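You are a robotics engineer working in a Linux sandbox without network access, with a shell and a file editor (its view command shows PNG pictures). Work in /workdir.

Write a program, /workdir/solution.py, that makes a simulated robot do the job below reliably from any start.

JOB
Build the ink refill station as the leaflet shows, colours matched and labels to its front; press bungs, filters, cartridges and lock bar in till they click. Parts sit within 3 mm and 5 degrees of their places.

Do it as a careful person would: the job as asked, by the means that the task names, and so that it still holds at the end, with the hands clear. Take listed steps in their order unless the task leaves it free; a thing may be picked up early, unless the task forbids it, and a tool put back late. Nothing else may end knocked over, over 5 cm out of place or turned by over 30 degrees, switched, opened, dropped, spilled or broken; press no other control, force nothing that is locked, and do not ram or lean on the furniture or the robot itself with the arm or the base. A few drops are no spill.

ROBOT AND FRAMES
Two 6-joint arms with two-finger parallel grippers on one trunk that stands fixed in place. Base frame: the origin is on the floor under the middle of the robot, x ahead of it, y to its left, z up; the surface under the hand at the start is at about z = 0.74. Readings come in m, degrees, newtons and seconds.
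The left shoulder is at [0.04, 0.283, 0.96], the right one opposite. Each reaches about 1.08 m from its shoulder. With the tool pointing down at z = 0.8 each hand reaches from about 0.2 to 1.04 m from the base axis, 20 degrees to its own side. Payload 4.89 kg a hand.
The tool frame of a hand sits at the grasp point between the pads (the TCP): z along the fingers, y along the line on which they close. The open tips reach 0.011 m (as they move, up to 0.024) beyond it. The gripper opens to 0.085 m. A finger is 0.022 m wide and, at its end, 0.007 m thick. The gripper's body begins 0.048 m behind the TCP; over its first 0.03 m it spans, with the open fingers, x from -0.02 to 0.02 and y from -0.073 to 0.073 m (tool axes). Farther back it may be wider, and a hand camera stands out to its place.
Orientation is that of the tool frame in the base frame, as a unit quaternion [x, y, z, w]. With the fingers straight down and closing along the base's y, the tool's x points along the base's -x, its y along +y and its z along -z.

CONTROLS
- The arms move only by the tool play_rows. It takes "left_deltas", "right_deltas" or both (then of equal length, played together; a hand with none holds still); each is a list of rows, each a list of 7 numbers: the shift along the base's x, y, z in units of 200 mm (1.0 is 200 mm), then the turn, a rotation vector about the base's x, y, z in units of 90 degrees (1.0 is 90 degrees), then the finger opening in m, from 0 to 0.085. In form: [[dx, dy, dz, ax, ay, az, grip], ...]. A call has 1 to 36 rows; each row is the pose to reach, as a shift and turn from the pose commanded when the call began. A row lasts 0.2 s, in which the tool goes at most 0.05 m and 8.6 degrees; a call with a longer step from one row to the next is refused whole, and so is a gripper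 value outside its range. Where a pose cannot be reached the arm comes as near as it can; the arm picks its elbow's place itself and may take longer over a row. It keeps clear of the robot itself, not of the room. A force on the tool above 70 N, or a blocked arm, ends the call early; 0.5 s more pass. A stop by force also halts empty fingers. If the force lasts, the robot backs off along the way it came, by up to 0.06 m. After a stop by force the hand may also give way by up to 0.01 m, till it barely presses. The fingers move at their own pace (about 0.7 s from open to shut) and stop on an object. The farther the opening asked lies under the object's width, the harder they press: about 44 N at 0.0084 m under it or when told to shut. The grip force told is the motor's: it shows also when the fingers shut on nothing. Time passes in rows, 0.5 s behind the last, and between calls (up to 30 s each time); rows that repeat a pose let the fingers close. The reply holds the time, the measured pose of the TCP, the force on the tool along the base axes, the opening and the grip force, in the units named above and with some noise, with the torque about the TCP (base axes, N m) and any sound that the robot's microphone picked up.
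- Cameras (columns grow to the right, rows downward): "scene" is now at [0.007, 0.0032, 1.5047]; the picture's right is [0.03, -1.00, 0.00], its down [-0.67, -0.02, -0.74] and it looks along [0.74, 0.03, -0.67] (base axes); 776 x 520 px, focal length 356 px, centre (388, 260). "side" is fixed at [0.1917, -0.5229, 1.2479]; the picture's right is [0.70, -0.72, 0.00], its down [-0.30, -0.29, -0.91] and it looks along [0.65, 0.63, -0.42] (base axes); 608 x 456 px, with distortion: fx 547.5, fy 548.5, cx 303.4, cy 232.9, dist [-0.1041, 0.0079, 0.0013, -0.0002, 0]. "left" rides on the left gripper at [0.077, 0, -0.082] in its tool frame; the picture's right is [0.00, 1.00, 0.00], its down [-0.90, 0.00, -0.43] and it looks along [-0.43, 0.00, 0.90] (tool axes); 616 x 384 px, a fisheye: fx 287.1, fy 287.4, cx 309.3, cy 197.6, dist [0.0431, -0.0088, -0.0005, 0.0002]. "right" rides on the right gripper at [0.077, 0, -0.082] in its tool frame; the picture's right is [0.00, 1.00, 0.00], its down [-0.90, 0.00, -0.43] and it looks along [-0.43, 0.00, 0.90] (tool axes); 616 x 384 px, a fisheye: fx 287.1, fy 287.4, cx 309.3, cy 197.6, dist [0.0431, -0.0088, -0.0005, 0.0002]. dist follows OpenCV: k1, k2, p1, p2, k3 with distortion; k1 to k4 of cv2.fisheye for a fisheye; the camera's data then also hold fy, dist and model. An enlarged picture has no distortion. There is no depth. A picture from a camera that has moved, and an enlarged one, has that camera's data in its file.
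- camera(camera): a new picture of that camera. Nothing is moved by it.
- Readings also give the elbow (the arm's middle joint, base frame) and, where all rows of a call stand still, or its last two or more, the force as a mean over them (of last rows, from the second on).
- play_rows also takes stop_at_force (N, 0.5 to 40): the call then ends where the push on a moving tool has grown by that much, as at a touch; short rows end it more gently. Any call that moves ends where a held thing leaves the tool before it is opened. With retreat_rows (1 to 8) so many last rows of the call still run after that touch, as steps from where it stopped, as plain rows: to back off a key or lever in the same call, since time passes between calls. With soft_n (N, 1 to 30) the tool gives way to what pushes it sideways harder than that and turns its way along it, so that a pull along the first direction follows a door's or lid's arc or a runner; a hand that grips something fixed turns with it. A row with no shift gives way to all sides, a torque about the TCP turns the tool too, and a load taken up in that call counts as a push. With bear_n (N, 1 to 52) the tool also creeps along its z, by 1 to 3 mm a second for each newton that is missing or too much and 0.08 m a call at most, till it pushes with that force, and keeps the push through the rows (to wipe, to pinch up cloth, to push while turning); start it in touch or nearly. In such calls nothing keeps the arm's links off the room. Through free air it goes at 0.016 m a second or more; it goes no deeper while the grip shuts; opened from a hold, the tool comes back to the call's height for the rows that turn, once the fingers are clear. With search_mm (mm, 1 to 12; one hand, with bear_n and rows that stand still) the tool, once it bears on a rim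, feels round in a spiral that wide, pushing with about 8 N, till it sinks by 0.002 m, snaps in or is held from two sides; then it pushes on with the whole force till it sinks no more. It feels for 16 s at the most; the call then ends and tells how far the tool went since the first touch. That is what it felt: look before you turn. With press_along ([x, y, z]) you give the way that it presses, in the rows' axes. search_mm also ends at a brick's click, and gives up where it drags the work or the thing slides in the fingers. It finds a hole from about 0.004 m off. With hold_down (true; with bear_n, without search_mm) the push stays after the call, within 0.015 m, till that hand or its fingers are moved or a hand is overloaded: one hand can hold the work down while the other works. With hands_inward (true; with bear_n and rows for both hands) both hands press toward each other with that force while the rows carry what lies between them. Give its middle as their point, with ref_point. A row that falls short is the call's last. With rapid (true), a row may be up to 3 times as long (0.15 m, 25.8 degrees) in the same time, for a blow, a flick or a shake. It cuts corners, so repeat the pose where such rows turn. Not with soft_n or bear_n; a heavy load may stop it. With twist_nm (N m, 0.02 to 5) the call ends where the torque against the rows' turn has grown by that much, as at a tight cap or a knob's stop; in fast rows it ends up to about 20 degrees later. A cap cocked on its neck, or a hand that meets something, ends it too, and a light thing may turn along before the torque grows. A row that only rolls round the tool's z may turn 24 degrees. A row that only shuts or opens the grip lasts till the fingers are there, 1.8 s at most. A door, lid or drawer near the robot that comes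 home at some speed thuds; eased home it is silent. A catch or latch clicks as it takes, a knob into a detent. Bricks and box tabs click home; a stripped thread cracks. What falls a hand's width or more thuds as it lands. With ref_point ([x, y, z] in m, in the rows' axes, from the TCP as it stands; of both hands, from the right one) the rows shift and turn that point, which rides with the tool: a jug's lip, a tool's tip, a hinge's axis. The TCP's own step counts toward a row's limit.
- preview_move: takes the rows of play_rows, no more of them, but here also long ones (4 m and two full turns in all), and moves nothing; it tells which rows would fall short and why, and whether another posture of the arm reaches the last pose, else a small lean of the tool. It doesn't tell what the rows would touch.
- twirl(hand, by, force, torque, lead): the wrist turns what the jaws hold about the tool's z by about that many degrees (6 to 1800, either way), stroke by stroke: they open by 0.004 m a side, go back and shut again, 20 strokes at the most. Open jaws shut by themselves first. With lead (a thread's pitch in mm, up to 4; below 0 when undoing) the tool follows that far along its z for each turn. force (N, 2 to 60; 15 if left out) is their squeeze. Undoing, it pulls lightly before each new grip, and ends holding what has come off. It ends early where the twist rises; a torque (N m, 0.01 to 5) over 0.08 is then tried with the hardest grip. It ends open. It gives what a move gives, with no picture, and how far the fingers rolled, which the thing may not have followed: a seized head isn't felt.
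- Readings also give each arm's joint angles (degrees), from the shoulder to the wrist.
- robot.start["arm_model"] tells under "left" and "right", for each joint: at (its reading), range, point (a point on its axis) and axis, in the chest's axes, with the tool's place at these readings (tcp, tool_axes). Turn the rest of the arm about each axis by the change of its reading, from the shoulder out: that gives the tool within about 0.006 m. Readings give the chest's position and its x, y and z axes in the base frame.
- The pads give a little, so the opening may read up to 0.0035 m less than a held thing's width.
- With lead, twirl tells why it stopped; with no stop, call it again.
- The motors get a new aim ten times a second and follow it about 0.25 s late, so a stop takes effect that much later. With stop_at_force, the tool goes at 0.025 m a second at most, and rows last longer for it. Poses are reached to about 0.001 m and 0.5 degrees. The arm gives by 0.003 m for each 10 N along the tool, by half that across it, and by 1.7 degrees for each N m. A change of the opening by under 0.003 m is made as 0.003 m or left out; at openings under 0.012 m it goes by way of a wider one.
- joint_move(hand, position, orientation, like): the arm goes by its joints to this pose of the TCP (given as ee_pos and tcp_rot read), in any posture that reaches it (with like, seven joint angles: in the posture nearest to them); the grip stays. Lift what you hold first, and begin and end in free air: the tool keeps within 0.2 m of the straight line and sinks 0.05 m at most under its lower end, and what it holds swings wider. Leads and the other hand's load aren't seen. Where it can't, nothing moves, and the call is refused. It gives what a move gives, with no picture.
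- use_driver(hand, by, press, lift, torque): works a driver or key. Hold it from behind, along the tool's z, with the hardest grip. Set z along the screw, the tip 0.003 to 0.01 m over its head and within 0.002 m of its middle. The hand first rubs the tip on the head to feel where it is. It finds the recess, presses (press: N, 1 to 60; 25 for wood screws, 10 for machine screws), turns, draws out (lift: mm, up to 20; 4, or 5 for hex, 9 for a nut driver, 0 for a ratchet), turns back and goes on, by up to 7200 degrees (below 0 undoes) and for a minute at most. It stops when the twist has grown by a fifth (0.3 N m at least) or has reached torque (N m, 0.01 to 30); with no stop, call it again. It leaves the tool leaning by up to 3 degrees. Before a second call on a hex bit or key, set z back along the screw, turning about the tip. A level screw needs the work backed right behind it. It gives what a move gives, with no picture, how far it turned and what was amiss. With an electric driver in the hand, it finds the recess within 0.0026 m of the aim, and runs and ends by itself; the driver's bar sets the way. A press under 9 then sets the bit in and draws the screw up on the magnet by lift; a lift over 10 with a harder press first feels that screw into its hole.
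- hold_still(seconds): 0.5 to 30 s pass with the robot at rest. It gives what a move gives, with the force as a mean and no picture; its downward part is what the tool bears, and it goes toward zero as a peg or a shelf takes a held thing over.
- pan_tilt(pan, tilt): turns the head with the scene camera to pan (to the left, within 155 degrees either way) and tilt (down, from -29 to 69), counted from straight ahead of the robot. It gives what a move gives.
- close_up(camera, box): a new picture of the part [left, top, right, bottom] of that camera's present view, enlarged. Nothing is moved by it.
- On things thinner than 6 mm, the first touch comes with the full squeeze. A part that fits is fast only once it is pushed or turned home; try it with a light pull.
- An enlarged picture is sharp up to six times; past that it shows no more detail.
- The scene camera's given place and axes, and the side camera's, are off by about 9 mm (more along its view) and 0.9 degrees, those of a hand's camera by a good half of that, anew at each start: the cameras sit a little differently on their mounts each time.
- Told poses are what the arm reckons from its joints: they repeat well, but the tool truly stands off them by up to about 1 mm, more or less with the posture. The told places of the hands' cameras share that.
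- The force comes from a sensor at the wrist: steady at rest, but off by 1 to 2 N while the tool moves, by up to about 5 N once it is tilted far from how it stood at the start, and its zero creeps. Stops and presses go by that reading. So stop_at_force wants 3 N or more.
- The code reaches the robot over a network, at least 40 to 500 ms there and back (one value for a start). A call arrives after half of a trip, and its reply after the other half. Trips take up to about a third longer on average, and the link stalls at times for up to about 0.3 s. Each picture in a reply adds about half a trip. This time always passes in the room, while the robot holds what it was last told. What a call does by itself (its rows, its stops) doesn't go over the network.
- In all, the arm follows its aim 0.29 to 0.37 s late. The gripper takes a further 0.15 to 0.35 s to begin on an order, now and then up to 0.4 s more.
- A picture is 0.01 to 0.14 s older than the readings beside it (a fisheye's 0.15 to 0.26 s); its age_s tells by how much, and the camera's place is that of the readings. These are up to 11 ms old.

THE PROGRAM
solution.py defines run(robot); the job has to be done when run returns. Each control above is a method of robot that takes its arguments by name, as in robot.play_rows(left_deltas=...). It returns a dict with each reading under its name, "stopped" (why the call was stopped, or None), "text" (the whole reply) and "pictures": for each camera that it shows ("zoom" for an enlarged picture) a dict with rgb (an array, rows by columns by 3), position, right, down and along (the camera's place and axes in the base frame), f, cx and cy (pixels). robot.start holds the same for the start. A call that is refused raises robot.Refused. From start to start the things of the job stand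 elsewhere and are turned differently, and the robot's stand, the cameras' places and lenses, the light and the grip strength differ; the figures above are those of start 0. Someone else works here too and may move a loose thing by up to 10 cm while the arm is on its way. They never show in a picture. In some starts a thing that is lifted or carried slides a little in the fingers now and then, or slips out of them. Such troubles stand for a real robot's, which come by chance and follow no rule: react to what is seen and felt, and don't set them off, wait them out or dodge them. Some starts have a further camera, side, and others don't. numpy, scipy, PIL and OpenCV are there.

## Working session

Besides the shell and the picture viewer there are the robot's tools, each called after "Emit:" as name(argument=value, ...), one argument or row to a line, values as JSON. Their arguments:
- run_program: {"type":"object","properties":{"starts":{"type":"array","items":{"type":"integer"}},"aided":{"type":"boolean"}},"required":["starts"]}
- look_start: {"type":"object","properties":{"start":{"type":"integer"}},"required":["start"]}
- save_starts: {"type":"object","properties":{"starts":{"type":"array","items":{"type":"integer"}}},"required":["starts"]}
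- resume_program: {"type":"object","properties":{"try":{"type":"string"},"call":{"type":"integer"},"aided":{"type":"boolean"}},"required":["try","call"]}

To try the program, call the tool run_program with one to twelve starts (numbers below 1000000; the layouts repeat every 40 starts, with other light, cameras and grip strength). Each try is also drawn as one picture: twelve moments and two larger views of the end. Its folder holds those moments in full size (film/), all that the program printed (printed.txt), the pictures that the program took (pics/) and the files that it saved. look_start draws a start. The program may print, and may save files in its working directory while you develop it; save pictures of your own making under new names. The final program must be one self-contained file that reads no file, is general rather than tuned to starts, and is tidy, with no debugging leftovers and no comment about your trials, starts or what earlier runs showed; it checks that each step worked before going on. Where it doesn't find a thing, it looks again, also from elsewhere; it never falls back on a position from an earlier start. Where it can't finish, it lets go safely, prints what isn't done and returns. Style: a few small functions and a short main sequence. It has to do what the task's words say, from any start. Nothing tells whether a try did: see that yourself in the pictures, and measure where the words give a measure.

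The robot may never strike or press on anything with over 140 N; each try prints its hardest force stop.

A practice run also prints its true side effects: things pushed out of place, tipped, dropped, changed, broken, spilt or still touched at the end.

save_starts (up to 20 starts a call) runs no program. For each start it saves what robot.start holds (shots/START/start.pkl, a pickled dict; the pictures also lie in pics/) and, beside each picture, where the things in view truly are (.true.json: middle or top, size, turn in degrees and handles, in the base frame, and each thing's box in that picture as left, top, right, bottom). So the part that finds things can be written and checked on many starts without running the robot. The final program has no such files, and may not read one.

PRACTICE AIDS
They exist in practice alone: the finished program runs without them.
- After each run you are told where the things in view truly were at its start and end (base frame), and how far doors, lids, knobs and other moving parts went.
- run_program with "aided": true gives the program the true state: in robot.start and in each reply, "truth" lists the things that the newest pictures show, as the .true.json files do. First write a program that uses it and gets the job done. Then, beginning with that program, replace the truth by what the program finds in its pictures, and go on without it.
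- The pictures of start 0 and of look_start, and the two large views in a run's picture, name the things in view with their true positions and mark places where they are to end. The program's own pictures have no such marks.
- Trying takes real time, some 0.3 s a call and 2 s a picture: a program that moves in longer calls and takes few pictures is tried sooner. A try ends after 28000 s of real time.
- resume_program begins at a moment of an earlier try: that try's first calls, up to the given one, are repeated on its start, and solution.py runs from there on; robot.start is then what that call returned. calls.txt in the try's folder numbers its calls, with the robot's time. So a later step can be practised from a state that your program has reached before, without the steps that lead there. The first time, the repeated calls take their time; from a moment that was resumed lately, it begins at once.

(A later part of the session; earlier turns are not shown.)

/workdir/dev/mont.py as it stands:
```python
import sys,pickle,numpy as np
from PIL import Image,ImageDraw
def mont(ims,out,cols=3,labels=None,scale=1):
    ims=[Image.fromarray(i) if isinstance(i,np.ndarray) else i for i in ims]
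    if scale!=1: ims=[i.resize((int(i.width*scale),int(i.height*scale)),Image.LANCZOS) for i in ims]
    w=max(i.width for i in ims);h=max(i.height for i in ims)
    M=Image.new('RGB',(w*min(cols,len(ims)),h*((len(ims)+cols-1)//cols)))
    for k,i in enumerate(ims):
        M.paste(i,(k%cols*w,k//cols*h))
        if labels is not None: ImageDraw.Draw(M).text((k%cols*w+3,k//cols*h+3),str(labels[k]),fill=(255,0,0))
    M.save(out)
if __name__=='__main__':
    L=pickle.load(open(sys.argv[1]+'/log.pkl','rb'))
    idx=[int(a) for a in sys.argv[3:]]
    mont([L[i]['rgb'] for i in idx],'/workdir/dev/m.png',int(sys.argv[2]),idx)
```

View /workdir/dev/m.png

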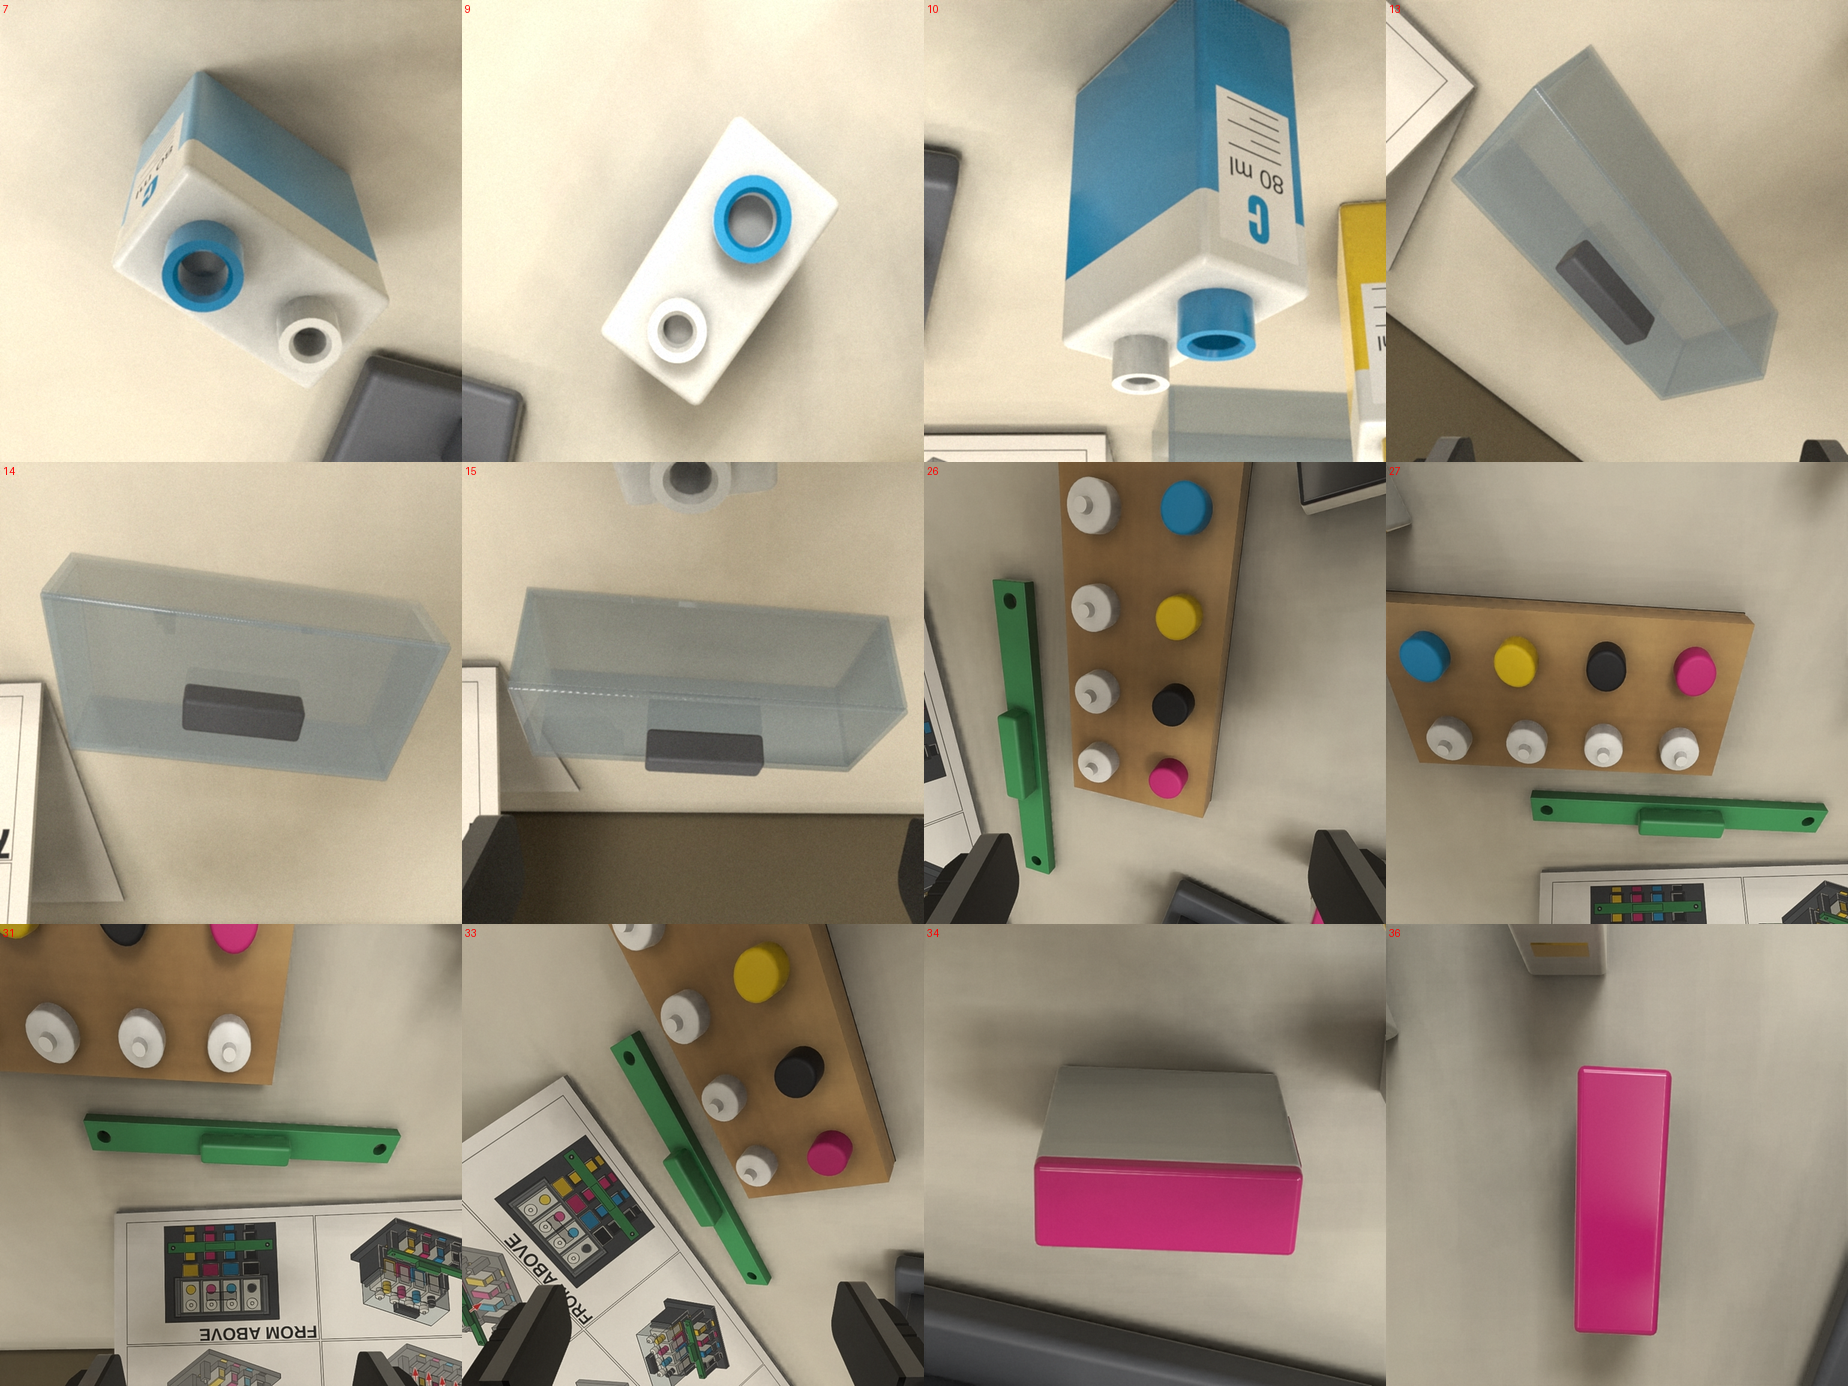

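```bash
cd /workdir; cat > dev/ba0.py <<'E'
import pickle,numpy as np,cv2,sys
sys.path.insert(0,'dev')
from mont import mont
from scipy.optimize import least_squares
from scipy.spatial.transform import Rotation as Rot
np.set_printoptions(suppress=True,precision=2,linewidth=200)
L=pickle.load(open('runs/005_start33/log.pkl','rb'))
A=[];Rr=[]
for p in L:
    R=Rot.from_quat(p['quat']); A.append(R.inv().apply(p['position']-p['tcp'])); Rr.append(R.inv().apply(p['along']))
print(np.mean(A,0)*1000,np.std(A,0)*1000,np.degrees(np.arctan2(*np.mean(Rr,0)[[0,2]])))
def proj(p,P,d):
    R=np.array([p['right'],p['down'],p['along']]); v=Rot.from_rotvec(d[3:]).apply((P-p['position'])@R.T-d[:3])
    return v[...,:2]/v[...,2:]*p['f']+[p['cx'],p['cy']]
obs={'FR':{0:(142,80),2:(434,28),3:(587,185),6:(112,471)},'FL':{0:(581,231),2:(541,441),3:(412,525),6:(185,54),4:(591,169)},'BR':{2:(101,202),3:(216,61)},
'pinY':{0:(136,237),2:(310,152),3:(486,205),6:(197,519),4:(118,121)},'pinK':{0:(544,352),2:(454,502),3:(338,541),6:(297,120),4:(563,280)},
'tab1':{0:(233,115),2:(455,139),3:(542,272),4:(230,28)},'tab2':{0:(275,128),2:(467,179),3:(529,306),4:(275,44)},'lab':{0:(185,314),2:(253,205),3:(357,188),4:(183,271)},
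'labK':{0:(436,378),2:(358,432),3:(279,435),6:(324,184),4:(440,346)},
'wallYbt':{0:(129,489),2:(64,300),3:(153,125),4:(122,444)},'wallKbt':{0:(415,549),2:(236,528),4:(421,517),6:(570,246)}}
names=list(obs)
def res(x):
    return np.concatenate([proj(L[i],x[6+3*k:9+3*k],x[:6])-u for k,n in enumerate(names) for i,u in obs[n].items()]+[x[:3]/.005,x[3:6]/.01])
s=least_squares(res,np.r_[np.zeros(6),np.tile([.85,.05,.75],len(names))],loss='soft_l1',x_scale=.001)
d=s.x[:6];print(d*1000,np.std(s.fun))
Rb=Rot.from_euler('z',-17,degrees=True)
for k,n in enumerate(names): print(n,Rb.inv().apply(s.x[6+3*k:9+3*k]-[.853,.05,.74])*1000)
def tri(o,org,yaw,d=d,sc=1):
    s=least_squares(lambda x:np.concatenate([proj(L[i],x,d)-np.array(u)/sc for i,u in o.items()]),np.array(org)+0.)
    return Rot.from_euler('z',yaw,degrees=True).inv().apply(s.x-org)*1000,np.abs(s.fun).max().round(1)
B=([.853,.05,.74],-17)
print('cart pocket Y front outer top',tri({0:(214,152),4:(210,64),3:(518,264),2:(422,146)},*B))
print('cart pocket K front outer top',tri({0:(512,250),4:(521,181),6:(208,155)},*B))
print('cart pocket K back outer top',tri({4:(461,299),6:(322,188),0:(463,351)},*B))
print('tank mid divider front top',tri({0:(306,383),4:(313,337),3:(285,326),6:(370,342)},*B))
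print('tank mid divider back top',tri({0:(282,461),4:(287,431),3:(184,295),6:(449,368)},*B))
print('post top Y corner',tri({4:(104,86),3:(516,180)},*B),tri({4:(145,157),3:(458,216)},*B))
print('shoulder K front outer',tri({4:(495,403),6:(447,171),0:(482,455)},*B))
print('shoulder Y front outer',tri({4:(108,285),3:(333,156),0:(121,364)},*B))
print('tongue Y front',tri({4:(124,307),3:(314,176),0:(138,383)},*B))
T=([.765,.223,.74],-36)
print('ring',tri({7:(203,271),9:(753-462,219),10:(1218-924,342)},*T,sc=.75))
print('wring',tri({7:(310,342),9:(677-462,329),10:(1140-924,383)},*T,sc=.75))
print('cap corner',tri({7:(187,167),9:(739-462,117),10:(1206-924,254)},*T,sc=.75))
print('cap low',tri({7:(190,139),10:(1204-924,188)},*T,sc=.75))
H=([1.024,.297,.74],-7)
print('hood top corner',tri({14:(42,595-462),15:(509-462,688-462),13:(1536-1386,88)},*H,sc=.75))
print('handle top corner',tri({14:(184,728-462),15:(647-462,771-462),13:(1556-1386,268)},*H,sc=.75))
print('handle top corner2',tri({14:(302,740-462),15:(762-462,775-462),13:(1635-1386,343)},*H,sc=.75))
z=np.zeros(6);O=([.92,-.194,.74],-4)
print('bungM',tri({26:(1168-924,780-462),27:(1696-1386,674-462),33:(829-462,1155-924)},*O,d=z,sc=.75))
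print('filter',tri({26:(1091-924,763-462),27:(1679-1386,754-462),33:(750-462,1169-924),31:(229,1053-924)},*O,d=z,sc=.75))
print('tray corner',tri({26:(1074-924,786-462),27:(1712-1386,774-462),33:(748-462,1197-924),31:(272,1084-924)},*O,d=z,sc=.75))
print('tray corner',tri({26:(1204-924,816-462),27:(1753-1386,624-462),33:(889-462,1182-924)},*O,d=z,sc=.75))
O=([1.0,-.14,.74],-4)
print('bar hole',tri({26:(1009-924,600-462),27:(1546-1386,810-462),33:(629-462,1058-924),31:(103,1136-924)},*O,d=z,sc=.75))
print('bar hole',tri({26:(1036-924,860-462),27:(1808-1386,821-462),33:(752-462,1276-924),31:(380,1149-924)},*O,d=z,sc=.75))
print('bar corner',tri({26:(993-924,579-462),27:(1536-1386,819-462),33:(611-462,1047-924),31:(90,1149-924)},*O,d=z,sc=.75))
print('bar handle',tri({26:(999-924,714-462),27:(1640-1386,834-462),33:(664-462,1158-924),31:(203,1162-924)},*O,d=z,sc=.75))
print('leaflet',tri({27:(1541-1386,872-462),33:(565-462,1076-924),31:(114,1213-924)},[0,0,.74],0,d=z,sc=.75))
E
python3 dev/ba0.py
```

```text
[ 76.89  -0.01 -82.18] [0.43 0.42 0.28] -25.479119964234737
[-4.36 -3.06 -5.36 10.86  4.05  1.09] 4.757942055186235
FR [-82.12 -95.98  12.37]
FL [-83.41  92.97  13.83]
BR [ 79.96 -94.7   13.36]
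pinY [-45.46 -81.96  66.01]
pinK [-45.71  80.09  63.03]
tab1 [-81.31 -60.8   17.6 ]
tab2 [-81.95 -44.82  15.98]
lab [  5.87 -66.64  16.81]
labK [ 4.52 66.63 16.38]
wallYbt [ 68.84 -71.47  77.91]
wallKbt [65.66 70.26 81.21]
cart pocket Y front outer top (array([-69.67, -63.88,  26.55]), np.float64(4.5))
cart pocket K front outer top (array([-69.89,  61.27,  29.48]), np.float64(3.3))
cart pocket K back outer top (array([-21.46,  62.57,  29.94]), np.float64(4.3))
tank mid divider front top (array([18.88,  0.94, 27.89]), np.float64(11.4))
tank mid divider back top (array([65.77,  0.7 , 37.51]), np.float64(2.9))
post top Y corner (array([-52.21, -91.1 ,  53.27]), np.float64(1.4)) (array([-38.12, -74.96,  60.37]), np.float64(0.5))
shoulder K front outer (array([ 8.48, 80.64, 68.96]), np.float64(5.5))
shoulder Y front outer (array([  5.82, -81.63,  70.5 ]), np.float64(6.3))
tongue Y front (array([  9.79, -74.05,  74.86]), np.float64(4.3))
ring (array([-13.2 ,  -1.07,  80.29]), np.float64(0.4))
wring (array([13.04, -1.47, 80.86]), np.float64(1.7))
cap corner (array([-23.9 ,  -5.89,  61.1 ]), np.float64(69.0))
cap low (array([-17.09,   1.87,  41.05]), np.float64(46.1))
hood top corner (array([-33.64, -79.  ,  50.48]), np.float64(1.2))
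handle top corner (array([  3.9 , -25.56,  66.14]), np.float64(1.4))
handle top corner2 (array([ 2.95, 24.97, 65.31]), np.float64(3.6))
bungM (array([-18.05,  55.09,  26.53]), np.float64(10.4))
filter (array([22.68, 56.79, 23.06]), np.float64(10.5))
tray corner (array([36.69, 77.68, 15.98]), np.float64(10.0))
tray corner (array([-35.08,  73.58,  21.25]), np.float64(9.9))
bar hole (array([ -4.49, -69.99,   9.32]), np.float64(8.9))
bar hole (array([-5.26, 88.22,  7.83]), np.float64(8.4))
bar corner (array([  3.46, -78.3 ,   9.12]), np.float64(9.4))
bar handle (array([  2.72, -14.31,  17.12]), np.float64(9.8))
leaflet (array([-7.44e+08,  1.65e+08,  6.40e+08]), np.float64(83.7))
```

```bash
cd /workdir; cat > dev/eng.py <<'E'
import numpy as np, cv2
from scipy.spatial.transform import Rotation as Rot
from scipy.optimize import least_squares
MM=.001
def unit(v): return v/(np.linalg.norm(v,axis=-1,keepdims=True)+1e-12)
def pose(x=0,y=0,z=0,yaw=0,turn=None):
    T=np.eye(4); T[:3,3]=x,y,z
    T[:3,:3]=Rot.from_rotvec([0,0,yaw] if turn is None else turn,degrees=True).as_matrix(); return T
def put(T,P): return P@T[:3,:3].T+T[:3,3]
inv=np.linalg.inv
class Solid:
    def __init__(s,ring,z0,z1,tone,bevel=0,used=True,frame=np.eye(4)):
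        ring=np.array(ring,float)*MM;n=len(ring)
        lo,hi=np.c_[ring,np.full(n,z0*MM)],np.c_[ring,np.full(n,z1*MM)]
        side=np.cross(unit(np.roll(lo,-1,0)-lo),[0,0,1]);up=np.array([0,0,1.])
        s.tone=tone;s.corners=put(frame,np.r_[lo,hi]);R=frame[:3,:3]
        s.normals=np.r_[side,[up,-up]]@R.T
        s.offsets=(s.normals*put(frame,np.r_[lo,hi[:1],lo[:1]])).sum(1)
        rows=[]
        for i in range(n if used else 0):
            j=(i+1)%n
            for a,b,m,k,sharp in((hi[i],hi[j],side[i],up,1),(lo[i],lo[j],side[i],-up,1),(lo[j],hi[j],side[i],side[j],n==4)):
                length=np.linalg.norm(b-a)
                if length<.3*MM: continue
                count=int(np.clip(length/(2*MM),1,24))
                for t in (np.arange(count)+1)/(count+1):
                    rows.append([*put(frame,a+t*(b-a)),*R@unit(b-a),*R@m,*R@k,bevel*MM,sharp])
        s.edges=np.array(rows).reshape(-1,14)
    def hides(s,eye,P,grow=-.15*MM):
        gap=s.offsets+grow-s.normals@eye; rate=(P-eye)@s.normals.T
        t=gap/np.where(np.abs(rate)<1e-12,1e-12,rate)
        return np.where(rate<0,t,0).max(1).clip(0)<np.where(rate>=0,t,1).min(1).clip(max=1)
def box(x0,x1,y0,y1,z0,z1,*a,**k): return Solid([(x0,y0),(x1,y0),(x1,y1),(x0,y1)],z0,z1,*a,**k)
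def cbox(x,y,dx,dy,z0,z1,*a,**k): return box(x-dx/2,x+dx/2,y-dy/2,y+dy/2,z0,z1,*a,**k)
def cyl(x,y,r,z0,z1,*a,**k):
    t=np.arange(24)*np.pi/12; r*=1.004
    return Solid(np.c_[x+r*np.cos(t),y+r*np.sin(t)],z0,z1,*a,**k)
class View:
    def __init__(s,p):
        s.p=p;s.told=np.eye(4);s.told[:3,:3]=Rot.from_matrix(np.c_[p['right'],p['down'],p['along']]).as_matrix();s.told[:3,3]=p['position']
        s.f=p['f'];s.c=np.array([p['cx'],p['cy']])-.5
        s.img=cv2.GaussianBlur(p['rgb'].astype(np.float32),(0,0),1.0)
    def pix(s,v): return v[:,:2]/v[:,2:]*s.f+s.c
MOUNT=pose(.0769,0,-.0822);a_=np.radians(25.48)
MOUNT[:3,:3]=np.c_[[0,1,0],[-np.cos(a_),0,-np.sin(a_)],[-np.sin(a_),0,np.cos(a_)]]
def contour(E,eye):
    P,T,A,B,r,sharp=E[:,:3],E[:,3:6],E[:,6:9],E[:,9:12],E[:,12:13],E[:,13]>0
    ray=eye-P;fa=(ray*A).sum(1)>0;fb=(ray*B).sum(1)>0
    m=unit(np.cross(T,ray));m*=np.sign((m*(A+B)).sum(1))[:,None]
    rim=fa!=fb
    m=np.where(rim[:,None],m,unit(A+B))
    return P+r*sharp[:,None]*(m-A-B),T,rim|(fa&fb&sharp),rim
def find(view,u,n,reach):
    k=np.arange(-reach-2,reach+3,dtype=np.float32);t=n[:,::-1]*[1,-1]
    prof=0
    for o in(-2,0,2):
        q=(u[:,None]+o*t[:,None]+k[None,:,None]*n[:,None]).astype(np.float32)
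        prof=prof+cv2.remap(view.img,q[...,0],q[...,1],cv2.INTER_LINEAR,borderMode=cv2.BORDER_REPLICATE)/3
    g=np.linalg.norm(prof[:,2:]-prof[:,:-2],axis=2)/2
    mid=g[:,1:-1];peak=(mid>=g[:,:-2])&(mid>g[:,2:])
    sc=np.where(peak,mid,0)*np.exp(-.5*(k[2:-2]/(.6*reach))**2)
    i=sc.argmax(1);a=np.arange(len(u));l,c,r=g[a,i],g[a,i+1],g[a,i+2]
    off=k[i+2]+np.clip(.5*(l-r)/np.minimum(l-2*c+r,-1e-6),-.5,.5)
    return u+off[:,None]*n,np.where(peak[a,i],c,0)
def match(view,C,solids,reach,hiders=()):
    """C: part frame -> camera frame"""
    eye=inv(C)[:3,3];E=np.concatenate([s.edges for s in solids])
    P,T,ok,rim=contour(E,eye)
    v=put(C,P);ok&=v[:,2]>.02;u=view.pix(v);h,w=view.img.shape[:2]
    ok&=((u>6)&(u<[w-6,h-6])).all(1)
    for s in solids: ok[ok]&=~s.hides(eye,E[ok,:3])
    for H,ss,g in hiders:
        for s in ss: ok[ok]&=~s.hides(inv(H)[:3,3],put(inv(H),v[ok]),g)
    if not ok.any(): return ok,np.zeros((0,2)),np.zeros((0,2)),np.zeros(0),np.zeros(0,bool)
    n=unit(view.pix(put(C,P[ok]+T[ok]*MM))-u[ok])[:,::-1]*[1,-1]
    q,g=find(view,u[ok],n,reach)
    return ok,q,n,g,rim[ok]|(E[ok,12]==0)
def draw(img,u,col,sc=1):
    for p in u: cv2.circle(img,tuple(int(round(a)) for a in ((p+.5)*sc-.5)*8),8,col,-1,cv2.LINE_AA,3)
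E
cat > dev/model.py <<'E'
import pickle,sys,json,os
sys.path.insert(0,'dev')
from eng import *
from mont import mont
np.set_printoptions(suppress=True,precision=2,linewidth=200)
L=pickle.load(open('runs/005_start33/log.pkl','rb'));V=[View(p) for p in L]
D=dict(pz=14.1,pl=164.1,pw=190.1,pitch=34.5,tx=-76,tl=10.1,tw=16.1,lx=-9,ll=26.1,lw=30.1,il=23,iw=27,cx=-46,cl=49,cw=21,cz=29,ox=-46,oy=82,os=15,oz=56.5,pr=2.8,pinz=64,
 wx=40,wl=65,wy=76,ww=9,wz=68.5,gx=40,gl=60.1,gy=73.5,gw=4.1,gz=78,kx=41,kl=57,kz=37,
 tL=52.1,tW=28.1,tcap=58.5,ttop=71,n1=-13,n2=13,r1=7.5,r2=5.5,nz=79.1,
 hl=65,hw=156.1,hz=50.1,hhl=12.1,hhw=50.1,hhz=64.3,hhx=0,
 cL=44.1,cW=16.1,ccap=39,cZ=42.1,
 yl=72.1,yw=150.1,yz=18.1,bx=-18,br=8,bz=28,fx=18,fr=9,fz=27,fr2=2.7,fz2=32,bp=36,
 bl=14.1,bw=176.1,bt=7,bhl=10.1,bhw=48.1,bhz=19.3,hy=81,hr=3,
 px=11,pt=7,plen=37.5,z85=11,z50=20.5,z20=24,z0=24.5,py=0.3)
G={}
def base(d):
    S=[cbox(0,0,d['pl'],d['pw'],0,d['pz'],'dark',2)]
    for k in range(4):
        y=(1.5-k)*d['pitch'];z=d['pz']
        S+=[cbox(d['tx'],y,d['tl'],d['tw'],z,z+.1,'x'),cbox(d['lx'],y,d['ll'],d['lw'],z,z+.1,'x'),cbox(d['lx'],y,d['il'],d['iw'],z,z+.1,'x'),cbox(d['cx'],y,d['cl'],d['cw'],z,d['cz'],'x')]
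    for s in(1,-1):
        S+=[cbox(d['ox'],s*d['oy'],d['os'],d['os'],z,d['oz'],'x',1),cyl(d['ox'],s*d['oy'],d['pr'],d['oz'],d['pinz'],'x',1),
            cbox(d['wx'],s*d['wy'],d['wl'],d['ww'],z,d['wz'],'x',1),cbox(d['gx'],s*d['gy'],d['gl'],d['gw'],d['wz'],d['gz'],'x',1)]
    return S+[cbox(d['kx'],0,d['kl'],142,z,d['kz'],'x')]
def tank(d): return [cbox(0,0,d['tL'],d['tW'],0,d['tcap'],'x',.5),cbox(0,0,d['tL'],d['tW'],d['tcap'],d['ttop'],'x',1.5),cyl(d['n1'],0,d['r1'],d['ttop'],d['nz'],'x'),cyl(d['n2'],0,d['r2'],d['ttop'],d['nz'],'x')]
def hood(d): return [cbox(0,0,d['hl'],d['hw'],0,d['hz'],'x',.5),cbox(d['hhx'],0,d['hhl'],d['hhw'],d['hz'],d['hhz'],'x',1.5)]
def cart(d): return [cbox(0,0,d['cL'],d['cW'],0,d['ccap'],'x',.5),cbox(0,0,d['cL'],d['cW'],d['ccap'],d['cZ'],'x',.8)]
def tray(d):
    S=[cbox(0,0,d['yl'],d['yw'],0,d['yz'],'x')]
    for k in range(4):
        y=(1.5-k)*d['bp'];S+=[cyl(d['bx'],y,d['br'],d['yz'],d['bz'],'x',1),cyl(d['fx'],y,d['fr'],d['yz'],d['fz'],'x',1),cyl(d['fx'],y,d['fr2'],d['fz'],d['fz2'],'x')]
    return S
def bar(d): return [cbox(0,0,d['bl'],d['bw'],0,d['bt'],'x'),cbox(0,0,d['bhl'],d['bhw'],d['bt'],d['bhz'],'x',1.5)]+[cyl(0,s*d['hy'],d['hr'],d['bt'],d['bt']+.05,'x') for s in(1,-1)]
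def pads(d,w):
    z=np.interp(w,[0,20.3,50.4,85.1],[d['z0'],d['z20'],d['z50'],d['z85']])
    return [cbox(0,s*(w/2+d['py']+d['pt']/2),2*d['px']+.01,d['pt'],z-d['plen'],z,'x') for s in(1,-1)]
def fingers(w):
    z=np.interp(w,[0,50,85],[24.5,20.5,11])
    return [b for s in(1,-1) for b in(cbox(0,s*(w/2+7),22,14,z-38,z,'x'),cbox(0,s*(w/2+15),40,36,z-90,z-37,'x'))]
SH=dict(base=base,tank=tank,hood=hood,cart=cart,tray=tray,bar=bar)
X=dict(D)
for n,p in dict(base=(853,50,-17),tank=(765,223,-36),hood=(1024,297,-7),cart=(814,-93,-4),tray=(920,-194,-4),bar=(995,-131,-4)).items():
    for k,v in zip('xya',p): X[n+'_'+k]=v
for h,d in dict(left=[-4.36,-3.06,-5.36,-.6,-.23,-.06],right=[0]*6).items():
    for k in range(6): X[h+str(k)]=d[k]
    X[h+'f']=0
X['table']=740
if os.path.exists('dev/X.json'): X.update(json.load(open('dev/X.json')))
def setup(X,i,cache):
    p=L[i];h=p['cam'];n=p['tag'];d=[X[h+str(k)] for k in range(6)];fix=pose(*np.array(d[:3])*MM,turn=d[3:])
    if n=='finger': return inv(MOUNT@fix),pads(X,p['width']*1000),[]
    if n not in cache: cache[n]=SH[n](X)
    return inv(V[i].told@fix)@pose(X[n+'_x']*MM,X[n+'_y']*MM,X['table']*MM,X[n+'_a']),cache[n],[(inv(MOUNT@fix),fingers(85),.002)]
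def solve(idx,free,reaches,sig=3):
    X0=dict(X)
    for reach in reaches:
        c0={};M={}
        for i in idx:
            C,S,H=setup(X,i,c0);M[i]=match(V[i],C,S,reach,H)
        def res(Y,c):
            out=[]
            for i in idx:
                C,S,H=setup(Y,i,c);ok,q,n,g,rim=M[i];E=np.concatenate([s.edges for s in S])
                if len(E)!=len(ok): return None
                P=contour(E[ok],inv(C)[:3,3])[0];v=put(C,P);v[:,:2]*=1+Y[L[i]['cam']+'f']*.001
                out.append(((V[i].pix(v)-q)*n).sum(1))
            return np.concatenate(out)
        r=res(X,c0);g=np.concatenate([np.clip(M[i][3]/12,0,1)**2*np.where(M[i][4],1,.3) for i in idx])
        J=[]
        for k in free:
            for e in(.002,-.002):
                r1=res({**X,k:X[k]+e},{} if k in D else c0)
                if r1 is not None: break
            J.append((r1-r)/e)
        J=np.array(J).T;dx=np.zeros(len(free));x=np.array([X[k]-X0[k] for k in free])
        for it in range(8):
            w=g/(1+((r+J@dx)/(reach/5))**2)**2
            H=J.T@(J*w[:,None])+np.eye(len(free))/sig**2*10
            dx=-np.linalg.solve(H,J.T@(w*r)+x/sig**2*10)
        for k,v in zip(free,dx): X[k]+=v
    e=r+J@dx
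    print('med',np.median(np.abs(e[g>.5])).round(2),{k:round(float(X[k]),2) for k in free})
def show(idx,cols=3,sc=1):
    ims=[]
    for i in idx:
        C,S,H=setup(X,i,{});ok,q,n,g,rim=match(V[i],C,S,3,H);E=np.concatenate([s.edges for s in S])
        im=cv2.resize(L[i]['rgb'],None,fx=sc,fy=sc);draw(im,V[i].pix(put(C,contour(E[ok],inv(C)[:3,3])[0])),(255,0,0),sc);ims.append(im)
    mont(ims,'dev/m.png',cols,idx)
def save(): json.dump({k:float(v) for k,v in X.items()},open('dev/X.json','w'))
tag=lambda *n:[i for i,p in enumerate(L) if p['tag'] in n]
cams=[h+str(k) for h in('left','right') for k in range(6)]
P=lambda *n:[a+'_'+k for a in n for k in 'xya']
K=list(D);rng=lambda a,b:K[K.index(a):K.index(b)+1]
E
time python3 - <<'E'
import sys; sys.path.insert(0,'dev')
from model import *
solve(tag('base'),cams,[25,25,20,15,10,6])
solve(tag('base'),cams+P('base'),[10,6,4])
solve(tag('base'),cams+P('base')+rng('pz','kz'),[6,4,3,3])
save();show([0,3,22,24],2,1.4)
E
```

```text
med 1.56 {'left0': -4.68, 'left1': -5.88, 'left2': -3.84, 'left3': -1.12, 'left4': -0.12, 'left5': 0.19, 'right0': 3.13, 'right1': -2.48, 'right2': -7.31, 'right3': -0.05, 'right4': -1.25, 'right5': 0.47}
med 1.22 {'left0': -4.17, 'left1': -5.57, 'left2': -3.96, 'left3': -1.08, 'left4': -0.25, 'left5': 0.3, 'right0': 4.14, 'right1': -2.67, 'right2': -7.15, 'right3': -0.09, 'right4': -1.48, 'right5': 0.55, 'base_x': 853.14, 'base_y': 50.07, 'base_a': -17.16}
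med 0.58 {'left0': -4.24, 'left1': -4.27, 'left2': -3.35, 'left3': -0.93, 'left4': -0.08, 'left5': -0.23, 'right0': 1.14, 'right1': -1.86, 'right2': -6.17, 'right3': 0.08, 'right4': -0.86, 'right5': 0.59, 'base_x': 853.2, 'base_y': 50.15, 'base_a': -16.65, 'pz': 14.93, 'pl': 164.73, 'pw': 190.81, 'pitch': 34.15, 'tx': -76.17, 'tl': 9.32, 'tw': 16.52, 'lx': -7.43, 'll': 25.35, 'lw': 29.53, 'il': 25.34, 'iw': 25.99, 'cx': -46.07, 'cl': 49.41, 'cw': 21.05, 'cz': 30.51, 'ox': -44.65, 'oy': 80.73, 'os': 15.98, 'oz': 57.45, 'pr': 2.75, 'pinz': 66.03, 'wx': 39.99, 'wl': 68.28, 'wy': 75.33, 'ww': 10.52, 'wz': 68.62, 'gx': 39.47, 'gl': 58.98, 'gy': 72.58, 'gw': 4.98, 'gz': 79.39, 'kx': 40.3, 'kl': 56.21, 'kz': 39.36}
real	1m44.052s
user	1m44.041s
sys	0m0.580s
```

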